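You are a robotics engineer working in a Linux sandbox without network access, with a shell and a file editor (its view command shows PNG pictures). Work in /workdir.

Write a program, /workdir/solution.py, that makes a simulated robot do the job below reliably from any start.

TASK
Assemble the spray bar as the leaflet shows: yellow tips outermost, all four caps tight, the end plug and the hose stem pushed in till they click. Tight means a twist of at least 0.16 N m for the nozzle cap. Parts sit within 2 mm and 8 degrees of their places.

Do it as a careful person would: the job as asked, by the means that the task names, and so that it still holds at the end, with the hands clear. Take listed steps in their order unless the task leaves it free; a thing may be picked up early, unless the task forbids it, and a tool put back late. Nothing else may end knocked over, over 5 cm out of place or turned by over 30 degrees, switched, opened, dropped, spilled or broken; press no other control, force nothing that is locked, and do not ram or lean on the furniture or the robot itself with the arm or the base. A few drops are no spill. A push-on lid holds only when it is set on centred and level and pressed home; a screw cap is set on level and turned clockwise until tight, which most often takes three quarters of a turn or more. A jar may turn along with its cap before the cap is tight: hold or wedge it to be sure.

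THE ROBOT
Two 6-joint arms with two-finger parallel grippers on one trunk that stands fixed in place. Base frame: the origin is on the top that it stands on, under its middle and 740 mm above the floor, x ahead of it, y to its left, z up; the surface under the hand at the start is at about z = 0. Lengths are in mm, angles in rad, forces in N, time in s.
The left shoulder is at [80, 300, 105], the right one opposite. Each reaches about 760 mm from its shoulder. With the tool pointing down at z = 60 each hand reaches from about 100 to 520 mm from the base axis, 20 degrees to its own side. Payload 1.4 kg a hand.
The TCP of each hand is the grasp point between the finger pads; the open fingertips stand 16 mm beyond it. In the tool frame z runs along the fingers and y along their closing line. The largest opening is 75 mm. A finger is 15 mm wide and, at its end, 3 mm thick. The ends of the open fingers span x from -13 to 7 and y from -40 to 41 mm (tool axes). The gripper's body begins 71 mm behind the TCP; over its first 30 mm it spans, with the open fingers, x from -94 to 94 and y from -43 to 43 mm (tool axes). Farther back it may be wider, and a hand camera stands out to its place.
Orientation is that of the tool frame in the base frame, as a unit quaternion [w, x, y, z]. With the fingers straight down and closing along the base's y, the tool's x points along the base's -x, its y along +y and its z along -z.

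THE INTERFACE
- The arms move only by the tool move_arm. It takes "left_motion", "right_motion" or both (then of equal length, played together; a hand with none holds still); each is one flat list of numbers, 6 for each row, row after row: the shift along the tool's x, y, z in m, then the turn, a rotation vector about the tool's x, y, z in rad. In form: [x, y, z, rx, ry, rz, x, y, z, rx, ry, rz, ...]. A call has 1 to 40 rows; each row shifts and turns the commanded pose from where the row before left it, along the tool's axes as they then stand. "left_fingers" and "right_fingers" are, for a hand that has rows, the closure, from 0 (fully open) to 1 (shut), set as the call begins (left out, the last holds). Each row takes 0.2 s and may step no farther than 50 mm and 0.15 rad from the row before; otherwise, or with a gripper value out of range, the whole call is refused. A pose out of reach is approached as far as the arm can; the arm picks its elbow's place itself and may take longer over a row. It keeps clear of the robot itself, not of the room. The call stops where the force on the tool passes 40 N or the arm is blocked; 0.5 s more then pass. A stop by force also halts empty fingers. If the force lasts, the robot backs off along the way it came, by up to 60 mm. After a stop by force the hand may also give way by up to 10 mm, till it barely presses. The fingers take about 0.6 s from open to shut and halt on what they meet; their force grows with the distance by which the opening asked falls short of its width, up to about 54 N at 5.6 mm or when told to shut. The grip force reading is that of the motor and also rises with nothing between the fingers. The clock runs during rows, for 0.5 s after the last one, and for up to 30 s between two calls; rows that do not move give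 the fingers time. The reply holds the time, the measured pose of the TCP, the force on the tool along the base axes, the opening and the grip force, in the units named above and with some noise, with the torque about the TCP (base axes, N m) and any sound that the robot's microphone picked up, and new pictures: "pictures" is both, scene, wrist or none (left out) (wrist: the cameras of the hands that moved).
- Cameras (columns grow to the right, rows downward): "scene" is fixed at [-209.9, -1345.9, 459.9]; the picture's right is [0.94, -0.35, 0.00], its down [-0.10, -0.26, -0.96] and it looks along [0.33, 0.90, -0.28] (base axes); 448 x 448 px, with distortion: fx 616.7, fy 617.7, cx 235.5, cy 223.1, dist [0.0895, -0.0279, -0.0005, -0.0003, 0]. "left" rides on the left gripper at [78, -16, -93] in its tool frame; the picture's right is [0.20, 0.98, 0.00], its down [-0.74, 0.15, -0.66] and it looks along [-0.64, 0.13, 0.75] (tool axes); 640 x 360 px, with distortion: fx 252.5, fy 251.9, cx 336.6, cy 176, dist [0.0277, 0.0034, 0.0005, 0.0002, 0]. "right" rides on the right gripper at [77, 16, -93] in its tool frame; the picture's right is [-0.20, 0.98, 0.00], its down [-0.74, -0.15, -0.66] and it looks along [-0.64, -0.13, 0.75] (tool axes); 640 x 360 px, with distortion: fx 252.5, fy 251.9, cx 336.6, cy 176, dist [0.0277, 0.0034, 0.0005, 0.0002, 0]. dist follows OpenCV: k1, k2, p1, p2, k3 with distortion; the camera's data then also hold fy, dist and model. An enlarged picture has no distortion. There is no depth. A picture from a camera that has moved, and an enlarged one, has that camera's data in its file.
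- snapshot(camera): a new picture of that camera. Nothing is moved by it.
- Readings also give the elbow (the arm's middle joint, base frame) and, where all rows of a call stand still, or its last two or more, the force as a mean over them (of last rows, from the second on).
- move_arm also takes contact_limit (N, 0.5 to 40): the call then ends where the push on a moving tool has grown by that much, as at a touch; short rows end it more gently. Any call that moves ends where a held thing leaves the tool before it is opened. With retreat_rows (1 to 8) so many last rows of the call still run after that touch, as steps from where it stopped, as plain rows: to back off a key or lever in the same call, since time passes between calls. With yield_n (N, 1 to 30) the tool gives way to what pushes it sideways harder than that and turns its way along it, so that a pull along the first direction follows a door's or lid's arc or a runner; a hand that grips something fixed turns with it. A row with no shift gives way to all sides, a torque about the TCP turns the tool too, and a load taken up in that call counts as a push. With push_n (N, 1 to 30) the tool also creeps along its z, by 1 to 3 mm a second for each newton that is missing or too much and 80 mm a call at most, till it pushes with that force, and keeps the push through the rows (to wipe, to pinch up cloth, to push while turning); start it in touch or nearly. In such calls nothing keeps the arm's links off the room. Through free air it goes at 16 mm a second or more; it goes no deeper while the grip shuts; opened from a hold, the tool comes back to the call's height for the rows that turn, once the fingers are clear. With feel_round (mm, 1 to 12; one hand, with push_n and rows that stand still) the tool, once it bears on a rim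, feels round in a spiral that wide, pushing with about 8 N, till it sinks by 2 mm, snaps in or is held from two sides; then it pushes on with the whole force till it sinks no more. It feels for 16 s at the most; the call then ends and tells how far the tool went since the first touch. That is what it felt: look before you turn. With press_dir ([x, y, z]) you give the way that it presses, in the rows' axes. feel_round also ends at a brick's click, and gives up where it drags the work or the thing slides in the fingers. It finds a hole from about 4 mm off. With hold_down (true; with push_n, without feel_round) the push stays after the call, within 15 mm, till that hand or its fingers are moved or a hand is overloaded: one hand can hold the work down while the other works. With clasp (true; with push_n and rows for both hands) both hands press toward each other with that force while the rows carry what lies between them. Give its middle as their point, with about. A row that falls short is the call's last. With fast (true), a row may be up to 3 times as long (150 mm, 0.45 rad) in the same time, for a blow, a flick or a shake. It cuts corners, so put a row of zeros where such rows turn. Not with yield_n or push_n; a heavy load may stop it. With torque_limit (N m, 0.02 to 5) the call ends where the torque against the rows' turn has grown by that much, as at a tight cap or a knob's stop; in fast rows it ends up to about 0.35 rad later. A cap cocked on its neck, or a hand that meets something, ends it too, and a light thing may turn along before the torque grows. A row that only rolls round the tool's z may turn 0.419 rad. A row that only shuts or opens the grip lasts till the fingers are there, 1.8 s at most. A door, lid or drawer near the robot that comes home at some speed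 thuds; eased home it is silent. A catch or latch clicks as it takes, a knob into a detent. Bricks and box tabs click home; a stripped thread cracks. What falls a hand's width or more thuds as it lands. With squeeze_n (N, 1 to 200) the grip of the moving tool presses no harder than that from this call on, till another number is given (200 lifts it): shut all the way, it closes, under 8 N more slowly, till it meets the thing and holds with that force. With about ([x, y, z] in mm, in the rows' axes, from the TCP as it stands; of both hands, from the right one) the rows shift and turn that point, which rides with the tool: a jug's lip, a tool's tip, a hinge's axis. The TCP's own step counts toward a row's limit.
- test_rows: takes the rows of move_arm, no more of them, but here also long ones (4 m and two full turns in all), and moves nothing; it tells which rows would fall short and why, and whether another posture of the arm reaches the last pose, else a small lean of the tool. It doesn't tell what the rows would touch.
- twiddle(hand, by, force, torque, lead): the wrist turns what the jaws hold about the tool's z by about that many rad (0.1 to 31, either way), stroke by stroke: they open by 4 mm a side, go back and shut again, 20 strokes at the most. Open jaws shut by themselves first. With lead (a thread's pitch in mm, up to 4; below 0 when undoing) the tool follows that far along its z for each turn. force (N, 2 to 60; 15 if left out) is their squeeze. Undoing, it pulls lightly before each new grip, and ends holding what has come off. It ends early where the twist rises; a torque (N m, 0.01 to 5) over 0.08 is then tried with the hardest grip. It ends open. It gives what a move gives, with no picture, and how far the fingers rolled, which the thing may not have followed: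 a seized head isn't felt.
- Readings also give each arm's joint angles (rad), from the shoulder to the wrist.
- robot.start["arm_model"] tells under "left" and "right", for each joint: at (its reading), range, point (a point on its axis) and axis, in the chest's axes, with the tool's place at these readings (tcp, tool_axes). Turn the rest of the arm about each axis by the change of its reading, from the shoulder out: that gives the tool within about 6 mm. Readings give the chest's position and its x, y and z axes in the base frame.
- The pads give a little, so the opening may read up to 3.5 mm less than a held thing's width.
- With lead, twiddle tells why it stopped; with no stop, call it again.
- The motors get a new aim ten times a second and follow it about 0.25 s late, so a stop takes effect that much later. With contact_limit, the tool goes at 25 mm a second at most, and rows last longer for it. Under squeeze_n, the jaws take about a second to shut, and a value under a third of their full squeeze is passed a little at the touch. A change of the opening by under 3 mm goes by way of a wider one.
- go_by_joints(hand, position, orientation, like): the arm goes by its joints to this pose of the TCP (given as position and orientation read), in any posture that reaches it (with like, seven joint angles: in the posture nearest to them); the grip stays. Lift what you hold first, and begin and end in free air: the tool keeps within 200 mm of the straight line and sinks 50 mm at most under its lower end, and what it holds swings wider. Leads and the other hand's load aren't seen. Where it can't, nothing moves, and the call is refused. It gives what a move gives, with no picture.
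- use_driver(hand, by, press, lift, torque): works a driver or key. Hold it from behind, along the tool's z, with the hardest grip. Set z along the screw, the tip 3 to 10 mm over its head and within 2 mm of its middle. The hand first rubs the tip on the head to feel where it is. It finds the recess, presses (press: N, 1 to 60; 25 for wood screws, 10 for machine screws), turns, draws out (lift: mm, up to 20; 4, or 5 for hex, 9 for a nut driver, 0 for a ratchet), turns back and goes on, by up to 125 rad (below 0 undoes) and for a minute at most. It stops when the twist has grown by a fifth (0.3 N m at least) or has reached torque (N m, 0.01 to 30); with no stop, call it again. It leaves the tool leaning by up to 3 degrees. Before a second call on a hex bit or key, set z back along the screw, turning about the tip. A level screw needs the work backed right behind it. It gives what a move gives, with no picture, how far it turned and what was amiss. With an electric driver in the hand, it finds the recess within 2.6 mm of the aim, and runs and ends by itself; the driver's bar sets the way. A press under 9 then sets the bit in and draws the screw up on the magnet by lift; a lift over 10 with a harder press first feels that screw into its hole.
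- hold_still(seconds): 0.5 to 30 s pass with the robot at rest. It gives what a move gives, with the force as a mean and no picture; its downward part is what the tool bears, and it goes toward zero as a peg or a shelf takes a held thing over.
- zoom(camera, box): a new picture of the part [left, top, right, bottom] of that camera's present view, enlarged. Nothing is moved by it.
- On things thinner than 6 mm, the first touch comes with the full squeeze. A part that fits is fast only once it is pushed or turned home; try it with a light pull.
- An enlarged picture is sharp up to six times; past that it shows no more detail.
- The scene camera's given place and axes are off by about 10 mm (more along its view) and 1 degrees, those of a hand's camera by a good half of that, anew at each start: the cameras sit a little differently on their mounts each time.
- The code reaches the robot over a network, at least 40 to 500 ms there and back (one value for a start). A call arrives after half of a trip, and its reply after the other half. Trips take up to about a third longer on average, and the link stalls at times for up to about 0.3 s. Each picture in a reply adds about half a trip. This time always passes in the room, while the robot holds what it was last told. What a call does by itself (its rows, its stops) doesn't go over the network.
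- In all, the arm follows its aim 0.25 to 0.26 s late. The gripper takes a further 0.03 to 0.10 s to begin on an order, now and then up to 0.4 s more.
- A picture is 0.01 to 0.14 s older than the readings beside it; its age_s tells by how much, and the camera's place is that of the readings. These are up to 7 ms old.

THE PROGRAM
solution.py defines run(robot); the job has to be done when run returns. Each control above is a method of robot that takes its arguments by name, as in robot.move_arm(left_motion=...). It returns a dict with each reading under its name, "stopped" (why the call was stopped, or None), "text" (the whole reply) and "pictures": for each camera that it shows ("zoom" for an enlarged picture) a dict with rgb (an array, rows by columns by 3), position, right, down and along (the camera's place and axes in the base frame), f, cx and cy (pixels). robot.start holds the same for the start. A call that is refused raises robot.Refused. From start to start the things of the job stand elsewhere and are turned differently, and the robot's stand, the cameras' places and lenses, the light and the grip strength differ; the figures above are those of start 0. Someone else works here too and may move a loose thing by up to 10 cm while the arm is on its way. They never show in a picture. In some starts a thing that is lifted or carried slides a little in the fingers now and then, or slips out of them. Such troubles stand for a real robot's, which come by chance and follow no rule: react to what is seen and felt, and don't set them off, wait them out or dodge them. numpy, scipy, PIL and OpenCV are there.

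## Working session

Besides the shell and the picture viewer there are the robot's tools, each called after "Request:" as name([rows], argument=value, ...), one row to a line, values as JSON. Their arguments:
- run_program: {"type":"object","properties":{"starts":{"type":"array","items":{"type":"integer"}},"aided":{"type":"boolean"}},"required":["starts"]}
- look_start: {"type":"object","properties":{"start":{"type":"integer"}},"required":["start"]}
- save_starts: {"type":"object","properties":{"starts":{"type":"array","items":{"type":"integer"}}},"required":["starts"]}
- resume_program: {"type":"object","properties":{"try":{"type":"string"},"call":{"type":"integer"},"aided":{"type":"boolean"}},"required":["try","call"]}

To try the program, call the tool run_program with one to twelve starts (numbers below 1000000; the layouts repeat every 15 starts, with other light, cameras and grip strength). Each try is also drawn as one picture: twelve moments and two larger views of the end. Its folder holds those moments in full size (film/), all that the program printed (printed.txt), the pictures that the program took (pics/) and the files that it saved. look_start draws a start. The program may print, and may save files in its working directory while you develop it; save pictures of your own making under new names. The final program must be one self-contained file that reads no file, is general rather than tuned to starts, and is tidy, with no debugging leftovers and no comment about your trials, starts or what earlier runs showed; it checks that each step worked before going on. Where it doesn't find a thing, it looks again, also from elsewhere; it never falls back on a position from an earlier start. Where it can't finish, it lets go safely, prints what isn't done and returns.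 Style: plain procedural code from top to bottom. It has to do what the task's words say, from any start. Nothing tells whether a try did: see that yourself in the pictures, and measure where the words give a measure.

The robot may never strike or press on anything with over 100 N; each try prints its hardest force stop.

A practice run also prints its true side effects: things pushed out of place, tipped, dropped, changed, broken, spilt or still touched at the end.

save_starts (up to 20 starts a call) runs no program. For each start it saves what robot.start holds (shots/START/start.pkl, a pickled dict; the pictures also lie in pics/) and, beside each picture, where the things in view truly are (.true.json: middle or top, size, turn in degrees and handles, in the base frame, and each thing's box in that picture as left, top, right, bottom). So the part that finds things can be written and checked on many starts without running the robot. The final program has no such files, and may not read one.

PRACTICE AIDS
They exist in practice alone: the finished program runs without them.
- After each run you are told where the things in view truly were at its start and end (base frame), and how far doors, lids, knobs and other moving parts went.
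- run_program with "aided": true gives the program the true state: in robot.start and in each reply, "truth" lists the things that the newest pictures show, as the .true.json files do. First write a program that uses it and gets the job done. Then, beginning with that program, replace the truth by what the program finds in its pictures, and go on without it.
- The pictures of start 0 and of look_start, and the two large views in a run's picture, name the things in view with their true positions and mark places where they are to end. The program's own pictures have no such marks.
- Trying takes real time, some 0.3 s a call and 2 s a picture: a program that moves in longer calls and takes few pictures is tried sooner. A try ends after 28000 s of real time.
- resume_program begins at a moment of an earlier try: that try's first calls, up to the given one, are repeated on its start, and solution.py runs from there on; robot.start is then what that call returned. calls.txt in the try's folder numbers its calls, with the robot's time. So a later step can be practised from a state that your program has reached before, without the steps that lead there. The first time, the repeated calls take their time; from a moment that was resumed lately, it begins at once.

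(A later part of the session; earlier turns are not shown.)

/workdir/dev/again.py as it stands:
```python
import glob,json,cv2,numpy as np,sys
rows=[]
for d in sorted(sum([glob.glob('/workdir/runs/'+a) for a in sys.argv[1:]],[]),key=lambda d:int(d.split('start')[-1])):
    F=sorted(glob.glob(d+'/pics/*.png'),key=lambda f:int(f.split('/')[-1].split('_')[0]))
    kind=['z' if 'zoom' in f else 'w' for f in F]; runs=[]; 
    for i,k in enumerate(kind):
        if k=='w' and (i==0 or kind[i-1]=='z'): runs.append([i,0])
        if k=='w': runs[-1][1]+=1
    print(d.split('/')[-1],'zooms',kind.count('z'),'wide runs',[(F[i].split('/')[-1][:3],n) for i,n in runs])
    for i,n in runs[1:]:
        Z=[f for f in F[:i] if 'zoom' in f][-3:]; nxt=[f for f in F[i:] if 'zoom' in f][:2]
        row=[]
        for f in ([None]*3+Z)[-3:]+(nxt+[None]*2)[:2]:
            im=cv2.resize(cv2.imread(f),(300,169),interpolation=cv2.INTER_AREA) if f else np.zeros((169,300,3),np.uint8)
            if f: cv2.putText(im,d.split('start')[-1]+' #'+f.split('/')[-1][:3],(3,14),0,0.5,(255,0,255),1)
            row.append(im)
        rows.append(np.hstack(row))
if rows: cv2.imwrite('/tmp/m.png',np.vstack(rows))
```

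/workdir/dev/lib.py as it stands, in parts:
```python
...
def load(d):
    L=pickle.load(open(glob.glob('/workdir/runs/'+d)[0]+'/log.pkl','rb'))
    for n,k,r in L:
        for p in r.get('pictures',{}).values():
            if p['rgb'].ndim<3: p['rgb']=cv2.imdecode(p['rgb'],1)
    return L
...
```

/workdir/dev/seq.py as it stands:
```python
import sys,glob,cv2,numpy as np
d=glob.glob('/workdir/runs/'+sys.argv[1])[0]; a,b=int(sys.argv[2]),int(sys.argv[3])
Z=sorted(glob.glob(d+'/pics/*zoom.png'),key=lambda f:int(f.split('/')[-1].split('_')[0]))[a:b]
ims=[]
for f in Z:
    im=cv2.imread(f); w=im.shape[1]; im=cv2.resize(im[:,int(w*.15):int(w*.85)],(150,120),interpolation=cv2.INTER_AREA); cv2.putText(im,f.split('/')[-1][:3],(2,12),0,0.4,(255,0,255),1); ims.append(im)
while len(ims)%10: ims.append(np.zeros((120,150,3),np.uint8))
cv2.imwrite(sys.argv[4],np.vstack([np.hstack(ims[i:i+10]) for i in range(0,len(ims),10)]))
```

```bash
cd /workdir && cp /tmp/final_v6.py solution.py; grep -n "def fixed_solids" -A26 src/55_room.py; grep -n "FINGER_BALLS =" -A8 src/55_room.py; sed -n '/^def plan_for/,$p' src/70_plan.py | head -50
```

```text
15:def fixed_solids(job):
16-    """The table, the robot's pole and feet, the bar with its racks, and the leaflet."""
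17-    zero, square = np.zeros(3), np.eye(3)
18-    solids = [block(zero, square, (-900, 900), (-1500, 1500), (-200, 0)), post(zero, square, 48, 0, 65),
19-              post(90 * UP, rot_y(-0.33), 28, -40, 800)]
20-    for hand in SIDE:
21-        foot = (arm_foot(hand) + job['errors'][hand][SHIFT]) * [1, 1, 0]
22-        solids += [block(foot, square, (-37, 37), (-101, 101), (-50, 4)), post(foot, square, 58, 0, 125)]
23-    bar = job['bar']
24-    solids += [block(*bar, (-31, 31), (-124, 124), (-50, 7)), block(*bar, (-12.5, 12.5), (-150, 150), (27.5, 52.5))]
25-    solids.append(post(bar[0] + 40 * UP, bar[1] @ rot_x(HALF), 11.2, -165.5, 165.5))
26-    solids += [post(bar[0] + bar[1] @ place, square, 12, -24, 0) for place in SOCKET_PLACES]
27-    for side, height in ((1, 28), (-1, 16)):
28-        solids += [block(*bar, (-22, 22), (78 * side - 6, 78 * side + 6), (0, 59)),
29-                   block(*bar, (-136, -104), (125 * side - 92, 125 * side + 92), (-50, height)),
30-                   block(*bar, (-132, -108), (125 * side - 114, 125 * side + 114), (-50, 5))]
31-    return solids + [block(*job['leaflet'], (-16, 150), (-226, 226), (-20, 345))]
32-
33-
34-def part_solids(part):
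35-    if not part['known'] and (part['kind'] == 'cap' or not is_upright(part)):
36-        return [post(middle_of(part) * [1, 1, 0], np.eye(3), 21 if part['kind'] == 'cap' else 27, 0, 22)]
37-    solids = []
38-    for piece in SHAPE[part['kind']]:
39-        low, high = piece.min(0), piece.max(0)
40-        radius = np.linalg.norm(piece[:, :2], axis=1).max()
41-        solids.append(block(part['position'], part['axes'], *zip(low, high)) if len(piece) == 8
107:FINGER_BALLS = finger_balls()
108-BODY_BALLS = np.array([(x, y, -80, 24) for x in (-76, -40, -4) for y in (-42, 0, 42)]
109-                      + [(-44, 0, -120, 38), (-44, 0, -166, 40), (20, 0, -112, 18), (52, 0, -112, 18)], float)
110-
111-
112-def hand_balls(hand, opening, held=None):
113-    """The hand, and what it holds, as balls in the tool's frame."""
114-    finger = FINGER_BALLS + [0, opening / 2, 0, 0]
115-    balls = [finger, finger * [1, -1, 1, 1], BODY_BALLS, [(86, -16 * SIDE[hand], -102, 27)]]
def plan_for(job, part, goals):
    """The plan for a part: straight to a goal where that is easy, else by way of the table; None if there is none."""
    if part['kind'] == 'filter' and not is_upright(part):
        # Held from the side, it would skid off its socket: stand it up first.
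        goals = list(itertools.islice(table_goals(job, part, 0., halfway(part, goals[0])), 6)) or goals
    best = dict(cost=np.inf)
    for least in (2., 0., -2.):
        best = cheaper(best, plan_move(job, part, goals, least))
        if best['cost'] > (6 if part['kind'] == 'cap' else 11) and part['known']:
            best = cheaper(best, plan_relay(job, part, goals, least))
        if best['cost'] < 11:
            break
    return best if best['cost'] < np.inf else None


def nudges(job, part, hand, axes, least):
    """The pushes to a freer spot that shut fingers can give a part with the tool held so: cost, start and end."""
    everything, others, body = room(job), room(job, part), body_of(part)
    above_table, middle, balls = [column[1:] for column in others], middle_of(part), hand_balls(hand, NEARLY_SHUT)
    tips = np.vstack([piece[:4] + share * (piece[4:] - piece[:4])
                      for piece in finger_shape(NEARLY_SHUT)[:2] for share in (0, 0.4)]) @ axes.T

    def gap_after(push):
        return min(40., distances(above_table, (middle + push + 15 * UP)[None]).min())

    for way in (rot_z(heading)[:, 0] for heading in SPINS[::2]):
        start = (middle - 16 * axes[:, 2]) * [1, 1, 0] + UP * (3 - tips[:, 2].min())
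        start += way * ((body @ way).min() - ((start + tips) @ way).max() - 4)
        way_in = [(start - back * axes[:, 2], axes) for back in (0, 20, 45)]
        cost = column_cost(job, everything, hand, way_in, balls, least)
        for length in range(8, 49, 8):
            if cost == np.inf or distances(above_table, body + length * way).min() < 2:
                break
            end, gain = start + (length + 4) * way, gap_after(length * way) - gap_after(0.)
            cost = max(cost, column_cost(job, others, hand, [(end, axes)], balls, least))
            if gain > 2 and cost < np.inf:
                yield cost - gain - min(length, 32.) / 3 + norm(middle + length * way - BETWEEN_ARMS) / 10, start, end


def plan_nudge(job, part, least):
    """The hand, the tool's axes, start and end of the push that best frees a part from a tight spot, or None."""
    tilts = [np.eye(3)] + [turn(angle * rot_z(heading)[:, 0]) for angle in (0.45, 0.85) for heading in SPINS[::3]]
    options = []
    for hand, spin, tilt in itertools.product(SIDE, SPINS[::2], tilts):
        axes = tilt @ tool_axes(spin, 0.)
        if joints_for(job, hand, middle_of(part), axes) is not None:
            options += [(cost, hand, axes, start, end) for cost, start, end in nudges(job, part, hand, axes, least)]
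    options.sort(key=lambda option: option[0])
    return next(((hand, axes, start, end) for _, hand, axes, start, end in options
                 if is_allowed(job, hand, start, axes)), None)
```

```bash
cd /workdir && cmp solution.py /tmp/final_v6.py && echo same; grep -n -E "DEV|[^_]note\(|show\(|truth|open\(|pickle" solution.py | head; python -m pyflakes solution.py 2>&1 | head; head -24 solution.py
```

```text
same
python3.13: No module named pyflakes
"""Assemble the spray bar: four filters, the yellow tips outside and the red ones inside, four caps, plug and stem.

Both hands first look round the table, which calibrates the arms and finds the bar and the parts. Each part is then
examined from close by, gripped, lined up with its seat by the hand's camera and set in. Filters and tips are
measured in their seats, caps are turned till they resist, and plug and stem are pushed till they are heard to click.
"""
import itertools

import cv2
import numpy as np
from scipy import ndimage
from scipy.spatial.transform import Rotation

# ---------------------------------------------------------------- geometry
# Lengths are in mm, angles in rad. A pose is a pair (position, 3 x 3 matrix of axes).

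SIDE = {'left': 1, 'right': -1}
OTHER = {'left': 'right', 'right': 'left'}
UP = np.array([0., 0., 1.])
DOWN = np.diag([-1., 1., -1.])
HALF = np.pi / 2
JOINT_LOW = np.array([-2.583, -1.536, 0.035, -1.536, 0.035, -2.059])
JOINT_HIGH = np.array([2.583, 2.059, 3.054, 1.536, 3.107, 2.059])
UPPER_ARM, FOREARM, WRIST, HAND = 264.07, np.array([-60., 0., 245.]), 74., np.array([44., 0., 166.3])
```

Request:
run_program(starts=[261,262,263,264,265,266,267,268,269,270,271,272])

```text
start 261: the program ran to its end; ended at 1450 s after 710 calls; force stops 0; side effects: none; picture: runs/072_start261/film.png
truly, at the start (base frame, mm): tip filter middle [419.0, -106.0, 15.0], turned 148.0 degrees; spray tip middle [204.0, -364.0, 11.0], turned 69.0 degrees; tip filter middle [150.0, 107.0, 15.0], turned 124.0 degrees; spray tip middle [406.0, 121.0, 11.0], turned -1.0 degrees; tip filter middle [460.0, 37.0, 15.0], turned -18.0 degrees; spray tip middle [277.0, -23.0, 11.0], turned -126.0 degrees; tip filter middle [111.0, 33.0, 15.0], turned 120.0 degrees; spray tip middle [128.0, -116.0, 11.0], turned -129.0 degrees; nozzle cap middle [418.0, 232.0, 11.0], turned -88.0 degrees; nozzle cap middle [37.0, 161.0, 11.0], turned -170.0 degrees; nozzle cap middle [271.0, -237.0, 11.0], turned -6.0 degrees; nozzle cap middle [126.0, -47.0, 11.0], turned -26.0 degrees; end plug middle [480.0, 319.0, 10.0], turned -128.0 degrees; hose stem middle [449.0, -228.0, 10.0], turned 169.0 degrees; spray bar leaflet middle [595.0, 68.0, 133.0], turned -91.0 degrees; clogged screen middle [410.0, -640.0, 25.0], turned -90.0 degrees
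truly, at the end (base frame, mm): spray tip middle [340.0, -77.0, 89.0], turned -125.0 degrees; spray tip middle [340.0, 79.0, 89.0], turned 46.0 degrees; spray tip middle [341.0, 1.0, 89.0], turned -36.0 degrees; spray tip middle [340.0, 157.0, 89.0], turned -53.0 degrees; nozzle cap middle [340.0, 157.0, 79.0], turned 145.0 degrees; nozzle cap middle [340.0, 79.0, 79.0], turned -166.0 degrees; nozzle cap middle [340.0, -77.0, 79.0], turned 105.0 degrees; nozzle cap middle [340.0, 1.0, 79.0], turned -146.0 degrees; end plug middle [340.0, 210.0, 40.0], turned 180.0 degrees; hose stem middle [340.0, -139.0, 40.0], turned 1.0 degrees; clear strainer dome middle [230.0, -660.0, 29.0], turned -90.0 degrees; blue ring nut middle [320.0, -640.0, 9.0], turned -90.0 degrees; clogged screen middle [410.0, -640.0, 25.0], turned -90.0 degrees; clean screen middle [230.0, -930.0, 25.0], turned -90.0 degrees; strainer leaflet middle [599.0, -790.0, 133.0], turned -90.0 degrees
The spray bar is assembled.

start 262: the program ran to its end; ended at 1113 s after 540 calls; force stops 0; side effects: none; picture: runs/072_start262/film.png
truly, at the start (base frame, mm): tip filter middle [463.0, -80.0, 15.0], turned -7.0 degrees; spray tip middle [430.0, -232.0, 11.0], turned 43.0 degrees; tip filter middle [274.0, -59.0, 15.0], turned -130.0 degrees; spray tip middle [248.0, 107.0, 11.0], turned 116.0 degrees; tip filter middle [127.0, -110.0, 15.0], turned -11.0 degrees; spray tip middle [293.0, -123.0, 11.0], turned -55.0 degrees; tip filter middle [122.0, 49.0, 15.0], turned -163.0 degrees; spray tip middle [61.0, -151.0, 11.0], turned 108.0 degrees; nozzle cap middle [462.0, 285.0, 11.0], turned -74.0 degrees; nozzle cap middle [163.0, -37.0, 11.0], turned 130.0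 degrees; nozzle cap middle [281.0, -378.0, 11.0], turned -95.0 degrees; nozzle cap middle [510.0, -412.0, 11.0], turned 69.0 degrees; hose stem middle [510.0, -279.0, 10.0], turned 162.0 degrees; spray bar leaflet middle [610.0, -17.0, 133.0], turned -92.0 degrees
truly, at the end (base frame, mm): tip filter middle [340.0, -21.0, 69.0], turned -22.0 degrees; spray tip middle [340.0, -177.0, 89.0], turned -166.0 degrees; tip filter middle [340.0, -177.0, 69.0], turned 138.0 degrees; spray tip middle [340.0, -21.0, 89.0], turned -120.0 degrees; tip filter middle [340.0, -99.0, 69.0], turned -24.0 degrees; spray tip middle [340.0, -99.0, 89.0], turned 65.0 degrees; tip filter middle [340.0, 57.0, 69.0], turned -133.0 degrees; spray tip middle [340.0, 58.0, 89.0], turned 49.0 degrees; nozzle cap middle [340.0, 57.0, 79.0], turned -45.0 degrees; nozzle cap middle [340.0, -21.0, 79.0], turned 121.0 degrees; nozzle cap middle [340.0, -99.0, 79.0], turned 107.0 degrees; nozzle cap middle [340.0, -177.0, 79.0], turned 16.0 degrees; end plug middle [340.0, 110.0, 40.0], turned 180.0 degrees; hose stem middle [340.0, -239.0, 40.0], turned 180.0 degrees; clear strainer dome middle [230.0, -760.0, 29.0], turned -90.0 degrees; blue ring nut middle [320.0, -740.0, 9.0], turned -90.0 degrees
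The spray bar is assembled.

start 263: the program ran to its end; ended at 1346 s after 651 calls; force stops 0; side effects: none; picture: runs/072_start263/film.png
truly, at the start (base frame, mm): tip filter middle [184.0, -193.0, 7.0], turned 115.0 degrees; spray tip middle [149.0, -383.0, 8.0], turned 88.0 degrees; tip filter middle [382.0, 28.0, 15.0], turned 156.0 degrees; tip filter middle [278.0, -143.0, 15.0], turned -84.0 degrees; spray tip middle [415.0, -98.0, 11.0], turned 131.0 degrees; tip filter middle [380.0, -352.0, 15.0], turned 16.0 degrees; spray tip middle [405.0, -230.0, 11.0], turned -157.0 degrees; nozzle cap middle [520.0, 98.0, 11.0], turned -179.0 degrees; nozzle cap middle [287.0, -13.0, 11.0], turned -161.0 degrees; nozzle cap middle [348.0, -463.0, 11.0], turned 77.0 degrees; nozzle cap middle [45.0, -450.0, 11.0], turned 123.0 degrees; hose stem middle [292.0, -549.0, 10.0], turned 166.0 degrees; spray bar leaflet middle [581.0, -223.0, 133.0], turned -96.0 degrees
truly, at the end (base frame, mm): spray tip middle [339.0, -93.0, 89.0], turned 164.0 degrees; spray tip middle [339.0, -171.0, 89.0], turned -99.0 degrees; spray tip middle [339.0, -249.0, 89.0], turned -153.0 degrees; spray tip middle [340.0, -326.0, 89.0], turned -67.0 degrees; nozzle cap middle [340.0, -93.0, 79.0], turned 45.0 degrees; nozzle cap middle [340.0, -171.0, 79.0], turned -149.0 degrees; nozzle cap middle [340.0, -327.0, 79.0], turned -180.0 degrees; nozzle cap middle [340.0, -249.0, 79.0], turned -179.0 degrees; end plug middle [340.0, -40.0, 40.0], turned 180.0 degrees; hose stem middle [340.0, -389.0, 40.0], turned 1.0 degrees; clear strainer dome middle [230.0, -910.0, 29.0], turned -90.0 degrees; clogged screen middle [410.0, -890.0, 25.0], turned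 -90.0 degrees
The spray bar is assembled.

start 264: the program ran to its end; ended at 1016 s after 535 calls; force stops 0; side effects: none; picture: runs/072_start264/film.png
truly, at the start (base frame, mm): tip filter middle [296.0, 340.0, 15.0], turned 38.0 degrees; spray tip middle [311.0, -222.0, 11.0], turned -155.0 degrees; tip filter middle [278.0, 49.0, 15.0], turned -75.0 degrees; spray tip middle [291.0, 114.0, 11.0], turned 89.0 degrees; tip filter middle [117.0, -112.0, 15.0], turned 105.0 degrees; tip filter middle [417.0, 165.0, 15.0], turned 38.0 degrees; spray tip middle [379.0, -335.0, 11.0], turned -128.0 degrees; nozzle cap middle [216.0, 242.0, 11.0], turned 22.0 degrees; nozzle cap middle [395.0, 112.0, 11.0], turned 81.0 degrees; nozzle cap middle [158.0, -452.0, 11.0], turned 18.0 degrees; nozzle cap middle [115.0, -39.0, 11.0], turned -108.0 degrees; end plug middle [303.0, 192.0, 10.0], turned -124.0 degrees; hose stem middle [360.0, -251.0, 10.0], turned 119.0 degrees; spray bar leaflet middle [595.0, 48.0, 133.0], turned -87.0 degrees
truly, at the end (base frame, mm): tip filter middle [340.0, 57.0, 69.0], turned -6.0 degrees; spray tip middle [340.0, 57.0, 89.0], turned -110.0 degrees; tip filter middle [340.0, -99.0, 69.0], turned 149.0 degrees; spray tip middle [340.0, -21.0, 89.0], turned 60.0 degrees; tip filter middle [340.0, -177.0, 69.0], turned 14.0 degrees; spray tip middle [339.0, -99.0, 89.0], turned 47.0 degrees; spray tip middle [340.0, -177.0, 89.0], turned -38.0 degrees; nozzle cap middle [340.0, 57.0, 79.0], turned 0.0 degrees; nozzle cap middle [340.0, -21.0, 79.0], turned 166.0 degrees; nozzle cap middle [340.0, -177.0, 79.0], turned -153.0 degrees; nozzle cap middle [340.0, -99.0, 79.0], turned -135.0 degrees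; end plug middle [340.0, 110.0, 40.0], turned 179.0 degrees; hose stem middle [340.0, -239.0, 40.0], turned 1.0 degrees; clear strainer dome middle [230.0, -760.0, 29.0], turned -90.0 degrees; blue ring nut middle [320.0, -740.0, 9.0], turned -90.0 degrees; clogged screen middle [410.0, -740.0, 25.0], turned -90.0 degrees
The spray bar is assembled.

start 265: the program ran to its end; ended at 993 s after 519 calls; force stops 0; side effects: none; picture: runs/072_start265/film.png
truly, at the start (base frame, mm): tip filter middle [263.0, -86.0, 15.0], turned -14.0 degrees; spray tip middle [263.0, 259.0, 11.0], turned 22.0 degrees; tip filter middle [271.0, 57.0, 15.0], turned 143.0 degrees; spray tip middle [389.0, -174.0, 11.0], turned -161.0 degrees; tip filter middle [219.0, 350.0, 15.0], turned -42.0 degrees; spray tip middle [412.0, 147.0, 11.0], turned -125.0 degrees; tip filter middle [161.0, -163.0, 15.0], turned -129.0 degrees; spray tip middle [118.0, -5.0, 11.0], turned -155.0 degrees; nozzle cap middle [197.0, 423.0, 11.0], turned 15.0 degrees; nozzle cap middle [422.0, 212.0, 11.0], turned 3.0 degrees; nozzle cap middle [427.0, -4.0, 11.0], turned 106.0 degrees; nozzle cap middle [322.0, -325.0, 11.0], turned 158.0 degrees; end plug middle [279.0, 329.0, 10.0], turned -124.0 degrees; hose stem middle [517.0, -218.0, 10.0], turned 107.0 degrees; spray bar leaflet middle [611.0, 84.0, 133.0], turned -90.0 degrees; clogged screen middle [410.0, -640.0, 25.0], turned -90.0 degrees
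truly, at the end (base frame, mm): tip filter middle [340.0, 1.0, 69.0], turned 31.0 degrees; spray tip middle [340.0, 157.0, 89.0], turned -83.0 degrees; tip filter middle [340.0, 79.0, 69.0], turned -172.0 degrees; spray tip middle [340.0, 1.0, 89.0], turned -41.0 degrees; spray tip middle [340.0, 79.0, 89.0], turned -96.0 degrees; tip filter middle [340.0, -77.0, 69.0], turned -99.0 degrees; spray tip middle [340.0, -77.0, 89.0], turned -154.0 degrees; nozzle cap middle [340.0, 157.0, 79.0], turned 0.0 degrees; nozzle cap middle [340.0, 79.0, 79.0], turned -15.0 degrees; nozzle cap middle [340.0, 1.0, 79.0], turned 92.0 degrees; nozzle cap middle [340.0, -77.0, 79.0], turned -74.0 degrees; end plug middle [340.0, 210.0, 40.0], turned 179.0 degrees; hose stem middle [340.0, -139.0, 40.0], turned 1.0 degrees; clear strainer dome middle [230.0, -660.0, 29.0], turned -90.0 degrees; blue ring nut middle [320.0, -640.0, 9.0], turned -90.0 degrees; clogged screen middle [410.0, -640.0, 25.0], turned -90.0 degrees
The spray bar is assembled.

start 266: the program ran to its end; ended at 1159 s after 518 calls; force stops 0; side effects: none; picture: runs/072_start266/film.png
truly, at the start (base frame, mm): tip filter middle [272.0, 323.0, 15.0], turned 14.0 degrees; spray tip middle [146.0, 304.0, 11.0], turned 169.0 degrees; tip filter middle [39.0, 583.0, 15.0], turned 95.0 degrees; spray tip middle [237.0, 65.0, 11.0], turned 36.0 degrees; tip filter middle [270.0, 361.0, 15.0], turned -118.0 degrees; tip filter middle [291.0, 150.0, 15.0], turned -106.0 degrees; spray tip middle [255.0, 258.0, 11.0], turned -157.0 degrees; nozzle cap middle [96.0, 631.0, 11.0], turned -12.0 degrees; nozzle cap middle [347.0, 529.0, 11.0], turned -127.0 degrees; nozzle cap middle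 [67.0, 110.0, 11.0], turned -45.0 degrees; nozzle cap middle [450.0, 34.0, 11.0], turned -67.0 degrees; end plug middle [458.0, 631.0, 10.0], turned -116.0 degrees; hose stem middle [365.0, 76.0, 10.0], turned 146.0 degrees; clogged screen middle [410.0, -340.0, 25.0], turned -90.0 degrees; blue ring nut middle [320.0, -340.0, 9.0], turned -90.0 degrees; spray bar leaflet middle [580.0, 347.0, 133.0], turned -80.0 degrees
truly, at the end (base frame, mm): tip filter middle [340.0, 301.0, 69.0], turned -47.0 degrees; spray tip middle [340.0, 457.0, 89.0], turned -101.0 degrees; spray tip middle [339.0, 379.0, 89.0], turned 142.0 degrees; spray tip middle [340.0, 301.0, 89.0], turned 46.0 degrees; tip filter middle [340.0, 223.0, 69.0], turned -1.0 degrees; spray tip middle [340.0, 223.0, 89.0], turned -141.0 degrees; nozzle cap middle [340.0, 457.0, 79.0], turned -179.0 degrees; nozzle cap middle [340.0, 379.0, 79.0], turned -60.0 degrees; nozzle cap middle [340.0, 301.0, 79.0], turned 45.0 degrees; nozzle cap middle [340.0, 223.0, 79.0], turned -15.0 degrees; end plug middle [340.0, 510.0, 40.0], turned 0.0 degrees; hose stem middle [340.0, 161.0, 40.0], turned 180.0 degrees; clean screen middle [230.0, -630.0, 25.0], turned -90.0 degrees; clear strainer dome middle [230.0, -360.0, 29.0], turned -90.0 degrees; blue ring nut middle [320.0, -340.0, 9.0], turned -90.0 degrees; red scrap tray middle [370.0, -690.0, 18.0], turned -90.0 degrees
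The spray bar is assembled.

start 267: the program ran to its end; ended at 1301 s after 615 calls; force stops 0; side effects: none; picture: runs/072_start267/film.png
truly, at the start (base frame, mm): tip filter middle [282.0, 205.0, 15.0], turned -30.0 degrees; spray tip middle [229.0, -93.0, 15.0], turned -100.0 degrees; tip filter middle [274.0, 151.0, 15.0], turned -1.0 degrees; spray tip middle [138.0, -21.0, 11.0], turned 13.0 degrees; tip filter middle [165.0, 46.0, 15.0], turned -36.0 degrees; spray tip middle [402.0, 64.0, 11.0], turned -60.0 degrees; tip filter middle [454.0, -49.0, 15.0], turned 133.0 degrees; spray tip middle [161.0, 250.0, 11.0], turned -22.0 degrees; nozzle cap middle [435.0, 326.0, 11.0], turned -106.0 degrees; nozzle cap middle [440.0, 135.0, 11.0], turned 101.0 degrees; nozzle cap middle [94.0, -115.0, 11.0], turned 40.0 degrees; nozzle cap middle [312.0, -189.0, 11.0], turned -147.0 degrees; end plug middle [355.0, 340.0, 10.0], turned -130.0 degrees; hose stem middle [315.0, -64.0, 10.0], turned 168.0 degrees; clogged screen middle [410.0, -540.0, 25.0], turned -90.0 degrees; spray bar leaflet middle [603.0, 121.0, 133.0], turned -88.0 degrees
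truly, at the end (base frame, mm): tip filter middle [340.0, 179.0, 69.0], turned 14.0 degrees; spray tip middle [340.0, 23.0, 89.0], turned -84.0 degrees; tip filter middle [340.0, 257.0, 69.0], turned 103.0 degrees; spray tip middle [340.0, 101.0, 89.0], turned 56.0 degrees; tip filter middle [340.0, 101.0, 69.0], turned -66.0 degrees; spray tip middle [340.0, 179.0, 89.0], turned -29.0 degrees; tip filter middle [340.0, 23.0, 69.0], turned 167.0 degrees; spray tip middle [340.0, 257.0, 89.0], turned -67.0 degrees; nozzle cap middle [340.0, 257.0, 79.0], turned 170.0 degrees; nozzle cap middle [340.0, 179.0, 79.0], turned 136.0 degrees; nozzle cap middle [340.0, 101.0, 79.0], turned 150.0 degrees; nozzle cap middle [340.0, 23.0, 79.0], turned -131.0 degrees; end plug middle [340.0, 310.0, 40.0], turned 179.0 degrees; hose stem middle [340.0, -39.0, 40.0], turned 0.0 degrees; clear strainer dome middle [230.0, -560.0, 29.0], turned -90.0 degrees; blue ring nut middle [320.0, -540.0, 9.0], turned -90.0 degrees
The spray bar is assembled.

start 268: the program ran to its end; ended at 990 s after 476 calls; force stops 0; side effects: none; picture: runs/072_start268/film.png
truly, at the start (base frame, mm): spray tip middle [250.0, 34.0, 11.0], turned 143.0 degrees; tip filter middle [318.0, -131.0, 21.0], turned -137.0 degrees; spray tip middle [283.0, -90.0, 11.0], turned 69.0 degrees; tip filter middle [280.0, -203.0, 15.0], turned -91.0 degrees; spray tip middle [165.0, -345.0, 11.0], turned -158.0 degrees; tip filter middle [313.0, 11.0, 15.0], turned 157.0 degrees; spray tip middle [441.0, -335.0, 11.0], turned 58.0 degrees; nozzle cap middle [320.0, 151.0, 11.0], turned 48.0 degrees; nozzle cap middle [369.0, 31.0, 11.0], turned -109.0 degrees; nozzle cap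 middle [278.0, -397.0, 11.0], turned -99.0 degrees; nozzle cap middle [127.0, -531.0, 11.0], turned 147.0 degrees; end plug middle [416.0, 160.0, 10.0], turned -79.0 degrees; hose stem middle [413.0, -416.0, 10.0], turned 135.0 degrees; spray bar leaflet middle [579.0, -75.0, 133.0], turned -94.0 degrees
truly, at the end (base frame, mm): tip filter middle [340.0, -43.0, 69.0], turned 67.0 degrees; spray tip middle [340.0, -43.0, 89.0], turned -81.0 degrees; tip filter middle [340.0, -277.0, 69.0], turned -170.0 degrees; spray tip middle [340.0, -121.0, 89.0], turned 129.0 degrees; tip filter middle [340.0, -199.0, 69.0], turned -136.0 degrees; spray tip middle [339.0, -199.0, 89.0], turned -158.0 degrees; tip filter middle [340.0, -121.0, 69.0], turned -129.0 degrees; spray tip middle [340.0, -277.0, 89.0], turned 178.0 degrees; nozzle cap middle [340.0, -43.0, 79.0], turned -42.0 degrees; nozzle cap middle [340.0, -121.0, 79.0], turned -121.0 degrees; nozzle cap middle [340.0, -199.0, 79.0], turned -106.0 degrees; nozzle cap middle [340.0, -277.0, 79.0], turned -148.0 degrees; end plug middle [340.0, 10.0, 40.0], turned 180.0 degrees; hose stem middle [340.0, -339.0, 40.0], turned 0.0 degrees; blue ring nut middle [320.0, -840.0, 9.0], turned -90.0 degrees; clear strainer dome middle [230.0, -860.0, 29.0], turned -90.0 degrees
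The spray bar is assembled.

start 269: the program ran to its end; ended at 989 s after 461 calls; force stops 0; side effects: none; picture: runs/072_start269/film.png
truly, at the start (base frame, mm): tip filter middle [274.0, -138.0, 15.0], turned 85.0 degrees; spray tip middle [293.0, -267.0, 11.0], turned 64.0 degrees; tip filter middle [415.0, -338.0, 15.0], turned -112.0 degrees; spray tip middle [473.0, -197.0, 11.0], turned -117.0 degrees; spray tip middle [195.0, -565.0, 11.0], turned -14.0 degrees; tip filter middle [412.0, -192.0, 15.0], turned 108.0 degrees; spray tip middle [396.0, -381.0, 11.0], turned 156.0 degrees; nozzle cap middle [452.0, -77.0, 11.0], turned -89.0 degrees; nozzle cap middle [240.0, 111.0, 11.0], turned 146.0 degrees; nozzle cap middle [171.0, -479.0, 11.0], turned -6.0 degrees; nozzle cap middle [392.0, -465.0, 11.0], turned -16.0 degrees; end plug middle [423.0, 66.0, 10.0], turned -146.0 degrees; hose stem middle [351.0, -547.0, 10.0], turned 124.0 degrees; spray bar leaflet middle [604.0, -208.0, 133.0], turned -90.0 degrees
truly, at the end (base frame, mm): tip filter middle [340.0, -171.0, 69.0], turned 41.0 degrees; spray tip middle [340.0, -93.0, 89.0], turned -178.0 degrees; spray tip middle [340.0, -171.0, 89.0], turned -119.0 degrees; tip filter middle [340.0, -93.0, 69.0], turned 154.0 degrees; spray tip middle [340.0, -249.0, 89.0], turned 46.0 degrees; tip filter middle [340.0, -249.0, 69.0], turned 108.0 degrees; spray tip middle [340.0, -327.0, 89.0], turned -145.0 degrees; nozzle cap middle [340.0, -171.0, 79.0], turned -150.0 degrees; nozzle cap middle [340.0, -93.0, 79.0], turned 57.0 degrees; nozzle cap middle [340.0, -327.0, 79.0], turned -15.0 degrees; nozzle cap middle [340.0, -249.0, 79.0], turned 46.0 degrees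; end plug middle [340.0, -40.0, 40.0], turned 180.0 degrees; hose stem middle [340.0, -389.0, 40.0], turned 180.0 degrees; clear strainer dome middle [230.0, -910.0, 29.0], turned -90.0 degrees; clogged screen middle [410.0, -890.0, 25.0], turned -90.0 degrees
The spray bar is assembled.

start 270: the program ran to its end; ended at 1253 s after 616 calls; force stops 0; side effects: none; picture: runs/072_start270/film.png
truly, at the start (base frame, mm): tip filter middle [416.0, 106.0, 15.0], turned 86.0 degrees; spray tip middle [258.0, -244.0, 8.0], turned 47.0 degrees; tip filter middle [301.0, -49.0, 15.0], turned -117.0 degrees; spray tip middle [276.0, -568.0, 11.0], turned 135.0 degrees; tip filter middle [432.0, -108.0, 15.0], turned -137.0 degrees; spray tip middle [368.0, -427.0, 11.0], turned 80.0 degrees; tip filter middle [275.0, 15.0, 15.0], turned 47.0 degrees; spray tip middle [259.0, -181.0, 11.0], turned 159.0 degrees; nozzle cap middle [163.0, -314.0, 11.0], turned 174.0 degrees; nozzle cap middle [180.0, -172.0, 11.0], turned 14.0 degrees; hose stem middle [364.0, -552.0, 10.0], turned 170.0 degrees; spray bar leaflet middle [603.0, -139.0, 133.0], turned -86.0 degrees
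truly, at the end (base frame, mm): tip filter middle [340.0, -93.0, 69.0], turned 112.0 degrees; spray tip middle [340.0, -327.0, 89.0], turned -162.0 degrees; tip filter middle [340.0, -249.0, 69.0], turned -177.0 degrees; spray tip middle [340.0, -249.0, 89.0], turned -136.0 degrees; tip filter middle [340.0, -327.0, 69.0], turned -91.0 degrees; spray tip middle [339.0, -171.0, 89.0], turned 155.0 degrees; tip filter middle [340.0, -171.0, 69.0], turned 62.0 degrees; spray tip middle [340.0, -93.0, 89.0], turned -96.0 degrees; nozzle cap middle [340.0, -93.0, 79.0], turned -135.0 degrees; nozzle cap middle [340.0, -249.0, 79.0], turned -179.0 degrees; nozzle cap middle [340.0, -171.0, 79.0], turned 45.0 degrees; nozzle cap middle [340.0, -327.0, 79.0], turned -45.0 degrees; end plug middle [340.0, -40.0, 40.0], turned 180.0 degrees; hose stem middle [340.0, -389.0, 40.0], turned 0.0 degrees; blue ring nut middle [320.0, -890.0, 9.0], turned -90.0 degrees; clear strainer dome middle [230.0, -910.0, 29.0], turned -90.0 degrees
The spray bar is assembled.

start 271: the program ran to its end; ended at 1019 s after 509 calls; force stops 0; side effects: none; picture: runs/072_start271/film.png
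truly, at the start (base frame, mm): tip filter middle [73.0, 42.0, 15.0], turned 158.0 degrees; spray tip middle [197.0, -638.0, 11.0], turned 121.0 degrees; spray tip middle [119.0, -432.0, 11.0], turned 53.0 degrees; tip filter middle [167.0, -220.0, 15.0], turned 161.0 degrees; spray tip middle [435.0, -458.0, 11.0], turned -99.0 degrees; tip filter middle [137.0, 26.0, 15.0], turned 61.0 degrees; spray tip middle [148.0, -379.0, 11.0], turned 140.0 degrees; nozzle cap middle [264.0, -109.0, 11.0], turned 123.0 degrees; nozzle cap middle [420.0, -145.0, 11.0], turned -117.0 degrees; nozzle cap middle [433.0, -379.0, 11.0], turned -11.0 degrees; nozzle cap middle [396.0, -509.0, 11.0], turned 155.0 degrees; end plug middle [334.0, -21.0, 10.0], turned -111.0 degrees; hose stem middle [309.0, -577.0, 10.0], turned 139.0 degrees; spray bar leaflet middle [582.0, -248.0, 133.0], turned -88.0 degrees
truly, at the end (base frame, mm): spray tip middle [340.0, -221.0, 89.0], turned -157.0 degrees; spray tip middle [340.0, -299.0, 89.0], turned -143.0 degrees; spray tip middle [340.0, -143.0, 89.0], turned 155.0 degrees; nozzle cap middle [340.0, -143.0, 79.0], turned -180.0 degrees; nozzle cap middle [340.0, -221.0, 79.0], turned -58.0 degrees; nozzle cap middle [340.0, -299.0, 79.0], turned 0.0 degrees; nozzle cap middle [340.0, -377.0, 79.0], turned 165.0 degrees; end plug middle [340.0, -90.0, 40.0], turned 180.0 degrees; hose stem middle [340.0, -439.0, 40.0], turned 0.0 degrees; spray bar leaflet middle [582.0, -248.0, 133.0], turned -88.0 degrees
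The spray bar is assembled.

start 272: the program ran to its end; ended at 973 s after 378 calls; force stops 0; side effects: none; picture: runs/072_start272/film.png
truly, at the start (base frame, mm): tip filter middle [286.0, 68.0, 15.0], turned 149.0 degrees; spray tip middle [338.0, -462.0, 11.0], turned 30.0 degrees; tip filter middle [167.0, -126.0, 15.0], turned 161.0 degrees; spray tip middle [151.0, -210.0, 11.0], turned -129.0 degrees; tip filter middle [368.0, 144.0, 15.0], turned -34.0 degrees; spray tip middle [138.0, -254.0, 11.0], turned -58.0 degrees; tip filter middle [270.0, -250.0, 15.0], turned -134.0 degrees; spray tip middle [280.0, -86.0, 11.0], turned -69.0 degrees; nozzle cap middle [275.0, -142.0, 11.0], turned 82.0 degrees; nozzle cap middle [101.0, -502.0, 11.0], turned -12.0 degrees; nozzle cap middle [269.0, -342.0, 11.0], turned 139.0 degrees; end plug middle [403.0, 8.0, 10.0], turned -105.0 degrees; hose stem middle [332.0, -389.0, 10.0], turned 118.0 degrees; spray bar leaflet middle [566.0, -284.0, 133.0], turned -86.0 degrees
truly, at the end (base frame, mm): tip filter middle [340.0, -121.0, 69.0], turned 165.0 degrees; spray tip middle [340.0, -276.0, 89.0], turned -165.0 degrees; spray tip middle [111.0, -240.0, 9.0], turned -90.0 degrees; tip filter middle [340.0, -43.0, 69.0], turned -48.0 degrees; tip filter middle [340.0, -277.0, 69.0], turned 151.0 degrees; spray tip middle [340.0, -43.0, 89.0], turned -113.0 degrees; nozzle cap middle [71.0, -137.0, 11.0], turned -46.0 degrees; nozzle cap middle [275.0, -142.0, 11.0], turned 82.0 degrees; nozzle cap middle [101.0, -502.0, 11.0], turned -12.0 degrees; nozzle cap middle [269.0, -342.0, 11.0], turned 139.0 degrees; end plug middle [403.0, 8.0, 10.0], turned -105.0 degrees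; hose stem middle [332.0, -389.0, 10.0], turned 118.0 degrees; blue ring nut middle [320.0, -840.0, 9.0], turned -90.0 degrees; clear strainer dome middle [230.0, -860.0, 29.0], turned -90.0 degrees; clogged screen middle [410.0, -840.0, 25.0], turned -90.0 degrees; spray bar leaflet middle [566.0, -284.0, 133.0], turned -86.0 degrees
Not done: no red tip at socket 3; no black cap at socket 1; no black cap at socket 2; no black cap at socket 3; no black cap at socket 4; no orange plug; no blue stem
```

```bash
cd /workdir && python dev/again.py '072_start272'; python - <<'P'
import glob,json,numpy as np,itertools
d='/workdir/runs/072_start272'
L=[l.split() for l in open(d+'/calls.txt')]
z=[l for l in L if l[-1]=='zoom']
Z=sorted(glob.glob(d+'/pics/*zoom.png'),key=lambda f:int(f.split('/')[-1].split('_')[0]))
for i,(l,f) in enumerate(zip(z,Z)):
    if i>=len(z)-32:
        j=json.load(open(f[:-4]+'.json')); print(i,l[0],l[1],f.split('/')[-1][:3],np.round(j['position']),np.round(j['along'],2))
print([(k,len(list(g))) for k,g in itertools.groupby(l[-1] for l in L[-130:])])
P
python dev/seq.py 072_start272 -30 999 /tmp/m.png
```

```text
072_start272 zooms 67 wide runs [('000', 39), ('200', 36), ('256', 36), ('305', 36)]
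35 127 304.2 159 [ 342. -135.  197.] [-0.03  0.76 -0.65]
36 129 307.5 161 [ 341. -132.  199.] [-0.02  0.75 -0.66]
37 131 310.8 164 [ 339. -130.  200.] [-0.01  0.73 -0.68]
38 135 318.1 168 [ 338. -130.  211.] [-0.01  0.74 -0.68]
39 139 326.0 172 [  88. -220.  174.] [ 0.42 -0.29 -0.86]
40 141 329.3 175 [  88. -220.  145.] [ 0.43 -0.29 -0.86]
41 143 332.3 177 [  89. -220.  132.] [ 0.42 -0.29 -0.86]
42 148 343.4 182 [ 360. -146.  239.] [-0.15 -0.48 -0.86]
43 150 346.9 185 [ 360. -148.  224.] [-0.14 -0.46 -0.87]
44 154 354.3 189 [ 361. -148.  232.] [-0.15 -0.46 -0.87]
45 161 362.9 196 [  60. -187.  150.] [ 0.75 -0.16 -0.64]
46 190 461.1 230 [ 202. -122.  104.] [-0.54 -0.76 -0.36]
47 204 486.1 245 [ 205. -129.  112.] [-0.53 -0.77 -0.35]
48 207 495.9 248 [ 183. -113.   87.] [-0.17 -0.96 -0.22]
49 236 607.9 281 [ 200. -118.  109.] [-0.54 -0.76 -0.35]
50 252 631.7 297 [ 100. -194.  159.] [ 0.39 -0.42 -0.82]
51 281 740.5 329 [ 195. -117.  107.] [-0.54 -0.76 -0.35]
52 333 786.7 382 [ 201. -123.  112.] [-0.53 -0.77 -0.36]
53 336 799.0 386 [ 198. -122.  109.] [-0.54 -0.77 -0.35]
54 341 824.6 391 [ 197. -121.  109.] [-0.54 -0.77 -0.36]
55 344 836.5 394 [ 198. -123.  112.] [-0.55 -0.76 -0.34]
56 347 847.4 398 [ 197. -122.  109.] [-0.54 -0.77 -0.35]
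57 350 859.3 401 [ 198. -123.  118.] [-0.55 -0.77 -0.34]
58 353 871.1 404 [ 195. -121.  112.] [-0.54 -0.76 -0.36]
59 356 883.1 407 [ 193. -125.  116.] [-0.55 -0.77 -0.34]
60 359 894.7 411 [ 194. -122.  115.] [-0.54 -0.76 -0.35]
61 362 906.1 414 [ 198. -121.  108.] [-0.54 -0.76 -0.36]
62 365 917.4 417 [ 198. -122.  109.] [-0.54 -0.77 -0.34]
63 368 929.3 420 [ 198. -123.  114.] [-0.55 -0.77 -0.34]
64 371 941.2 424 [ 197. -122.  108.] [-0.55 -0.76 -0.34]
65 374 953.1 427 [ 197. -122.  110.] [-0.55 -0.76 -0.35]
66 377 964.3 430 [ 198. -123.  114.] [-0.54 -0.77 -0.35]
[('test_rows', 2), ('move_arm', 1), ('zoom', 1), ('move_arm', 25), ('test_rows', 2), ('move_arm', 1), ('zoom', 1), ('move_arm', 1), ('test_rows', 49), ('move_arm', 1), ('zoom', 1), ('test_rows', 1), ('move_arm', 1), ('zoom', 1), ('move_arm', 1), ('test_rows', 2), ('move_arm', 1), ('zoom', 1), ('test_rows', 1), ('move_arm', 1), ('zoom', 1), ('test_rows', 1), ('move_arm', 1), ('zoom', 1), ('test_rows', 1), ('move_arm', 1), ('zoom', 1), ('test_rows', 1), ('move_arm', 1), ('zoom', 1), ('test_rows', 1), ('move_arm', 1), ('zoom', 1), ('test_rows', 1), ('move_arm', 1), ('zoom', 1), ('test_rows', 1), ('move_arm', 1), ('zoom', 1), ('test_rows', 1), ('move_arm', 1), ('zoom', 1), ('test_rows', 1), ('move_arm', 1), ('zoom', 1), ('test_rows', 1), ('move_arm', 1), ('zoom', 1), ('test_rows', 1), ('move_arm', 1), ('zoom', 1), ('test_rows', 1), ('move_arm', 1), ('zoom', 1), ('move_arm', 1)]
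```

View /tmp/m.png

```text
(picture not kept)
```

```bash
cd /workdir && cat src/62_find.py; sed -n '/^def search/,$p' src/60_survey.py
```

```text
# ---------------------------------------------------------------- finding the bar and the parts

def past_fingers(job, view):
    """Where in a wide view the open hand itself is not in the way."""
    rows, columns = view['size']
    free = np.pad(np.ones((rows - 4, columns - 4), np.uint8), 2)
    pose = true_hand(view['hand'], job['errors'][view['hand']], view['q'])
    for piece in placed(finger_shape(75.) + [box_piece((-100, 12), (-75, 75), (-72, -52))], *pose):
        hull = np.int32(hull_of(view, piece)[1])
        cv2.polylines(cv2.fillConvexPoly(free, hull, 0), [hull], True, 0, 8)
    return free


def table_picture(job, views, grid):
    """The brightness at a grid of points: the median over the views that look down on them past the fingers."""
    layers = []
    for view in views:
        pixels, rays = project(view, grid), grid - view['place']
        x, y = pixels.astype(np.float32).transpose(2, 0, 1)
        grey = cv2.remap(-tint(view, 'black'), x, y, cv2.INTER_LINEAR)
        free = cv2.remap(past_fingers(job, view), x, y, cv2.INTER_NEAREST) > 0
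        steep = -rays[..., 2] > 0.6 * np.linalg.norm(rays, axis=2)
        ahead = rays @ view['axes'][:, 2] > 30
        layers.append(np.uint8(np.where(free & steep & ahead, np.clip(200 * grey + 0.5, 0, 254), 255)))
    layers = np.sort(layers, axis=0)
    count = (layers < 255).sum(0)
    return np.float32(np.where(count > 0, np.take_along_axis(layers, count[None] // 2, 0)[0] / 200, 0.6))


def table_grid(middle, half, step, z):
    x, y = np.meshgrid(*(np.arange(m - h, m + h, step) for m, h in zip(middle, half)), indexing='ij')
    return np.dstack([x, y, np.full(x.shape, float(z))])


def find_bar(job):
    """The bar's frame, from four brass landmarks in a row, or None."""
    brass = [mark['position'] for mark in job['marks']
             if mark['colour'] == 'brass' and abs(mark['position'][2] - 64) < 12]
    for a in brass:
        for b in brass:
            if b[1] > a[1] and abs(norm(b - a) - 234) < 8:
                row = [min(brass, key=lambda p: norm(p - a - (b - a) * k / 3)) for k in range(4)]
                if np.abs(np.linalg.norm(np.diff(row, axis=0), axis=1) - 78).max() < 6:
                    along = 3 * (row[3] - row[0]) + row[2] - row[1]
                    return np.mean(row, 0) * [1, 1, 0], rot_z(np.arctan2(-along[0], along[1]))
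    return None


def find_leaflet(job, views):
    """The frame of the leaning leaflet: the middle of its white lower edge, z up its face."""
    grid = table_grid(job['bar'][0] + [190, 0, 0], (160, 460), 2., 0)
    picture, best = table_picture(job, views, grid), (-np.inf,)
    centre = np.array(picture.shape[::-1]) / 2
    for angle in np.arange(-20., 20.1, 0.5):
        warp = cv2.getRotationMatrix2D(centre.tolist(), angle, 1)
        level = cv2.warpAffine(picture, warp, picture.shape[::-1], borderMode=cv2.BORDER_REPLICATE)
        step = np.clip(level[5:] + level[4:-1] - level[1:-4] - level[:-5], -0.3, 0.3)
        score = cv2.blur(step, (210, 1), borderType=cv2.BORDER_CONSTANT)
        row, column = np.unravel_index(score.argmax(), score.shape)
        best = max(best, (score.max(), angle, tuple(cv2.invertAffineTransform(warp) @ [column, row + 2., 1.])))
    return grid[0, 0] + 2 * np.array([best[2][1], best[2][0], 0]), rot_z(-np.radians(best[1])) @ rot_y(0.6)


def within_station(job, point):
    local = (point - job['bar'][0]) @ job['bar'][1]
    return abs(local[1]) < 560 and -420 < local[0] < 320 and -8 < local[2] < 50


def hits(solids, start, end):
    """Whether the line between two points runs through a solid."""
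    return distances(solids, np.linspace(start, end, int(norm(end - start) / 6) + 2)).min() < 0


def coloured_parts(job, views):
    """Colour, place and number of sightings of the coloured parts, leaving out the leaflet and the bar's seats."""
    seats = [job['bar'][0] + job['bar'][1] @ place for place in [*SOCKET_PLACES, *PORT_PLACES.values()]]
    solids = as_arrays(fixed_solids(job)[-1:] + [post(seat, np.eye(3), 18, -14, 26) for seat in seats])
    spots = [spot for view in views for spot in spots_of(view)
             if spot['colour'] != 'brass' and not hits(solids, view['place'], spot_place(spot))]
    found = []
    for group in gather(spots, 16.) if spots else []:
        colour = group[0]['colour']
        normal, pull = np.diag([0, 0, 0.02]), 0.02 * SPOT[colour][0] * UP
        for spot in group:
            ray = spot['view']['axes'] @ spot['ray']
            across = np.eye(3) - np.outer(ray, ray)
            normal, pull = normal + across, pull + across @ spot['view']['place']
        place = np.linalg.solve(normal, pull)
        if within_station(job, place) and all(name != colour or norm(place - other) > 16 for name, other, _ in found):
            found.append((colour, place, len(group)))
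    return found


def dark_parts(job, views):
    """The same for the caps, which show as dark patches away from the fixed things."""
    grid = table_grid(job['bar'][0] - [60, 0, 0], (360, 580), 2., 16)
    picture = table_picture(job, views, grid)
    around = cv2.medianBlur(np.uint8(np.clip(cv2.dilate(picture, np.ones((9, 9))), 0.4, 0.7) * 255), 41) / 255
    dark = np.float32(np.clip((0.66 - picture / around) / 0.14, 0, 1))
    solids = as_arrays(fixed_solids(job)[1:])
    radius = np.hypot(*np.mgrid[-15:16, -15:16]) * 2
    core, rim = (cv2.filter2D(dark, -1, np.float32(ring / ring.sum()))
                 for ring in (radius < 13, (radius > 22) & (radius < 29)))
    score, found = core - rim, []
    for row, column in np.argwhere((score > 0.3) & (core > 0.85) & (score == cv2.dilate(score, np.ones((13, 13))))):
        place = grid[row, column] - 5 * UP
        gaps = distances(solids, place + np.outer([-9, 1, 8], UP)).min(0)
        merit = 10 * score[row, column] - 5 * (gaps[0] < 2)
        if (merit > 3 and gaps[1:].min() > 4 and within_station(job, place) and norm(place[:2]) > 80
                and all(norm(place - other) > 20 for _, other, _ in found)):
            found.append(('black', place, merit))
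    return found


def supposed_part(colour, place):
    """A part found in the wide views, in the attitude that it most likely has."""
    kind = KIND[colour]
    standing = kind in ('tip', 'cap') or (kind == 'filter' and place[2] > 19)
    axes = np.eye(3) if standing else rot_y(HALF)
    position = place * [1, 1, 0] if standing else place - axes[:, 2] * LENGTH[kind] / 2
    return dict(kind=kind, colour=colour, position=position, axes=axes, known=False, place=None)


def list_parts(job, views):
    """Note the loose parts that the views show; tell whether those still needed are all among them."""
    found = coloured_parts(job, views) + dark_parts(job, views)
    found.sort(key=lambda item: -item[2] * 0.75 ** len(misses_near(job, item[1])))
    job['parts'], complete = [part for part in job['parts'] if part['place'] is not None], True
    for colour, places in STEPS:
        needed = len(open_places(job, colour, places))
        own = [supposed_part(colour, place) for other, place, _ in found if other == colour][:needed]
        job['parts'] += own
        complete &= len(own) == needed
        note(colour, needed, [(place.round(), round(n, 1)) for other, place, n in found if other == colour][:6])  # DEV
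    return complete


def search(job, views=()):
    """Find the loose parts, looking again from elsewhere while some are missing."""
    views = list(views) or look_round(job)
    for _ in range(2):
        if list_parts(job, views):
            break
        views += look_round(job)
    else:
        list_parts(job, views)
    job['lost'] = False


def map_station(job):
    """Calibrate the arms and find the bar, the leaflet and the parts; tell whether the bar was found."""
    views = []
    for _ in range(3):
        views += look_round(job)
        calibrate(job, views)
        job['bar'] = find_bar(job)
        if job['bar']:
            job['leaflet'] = find_leaflet(job, views)
            search(job, views)
            return True
    return False
```

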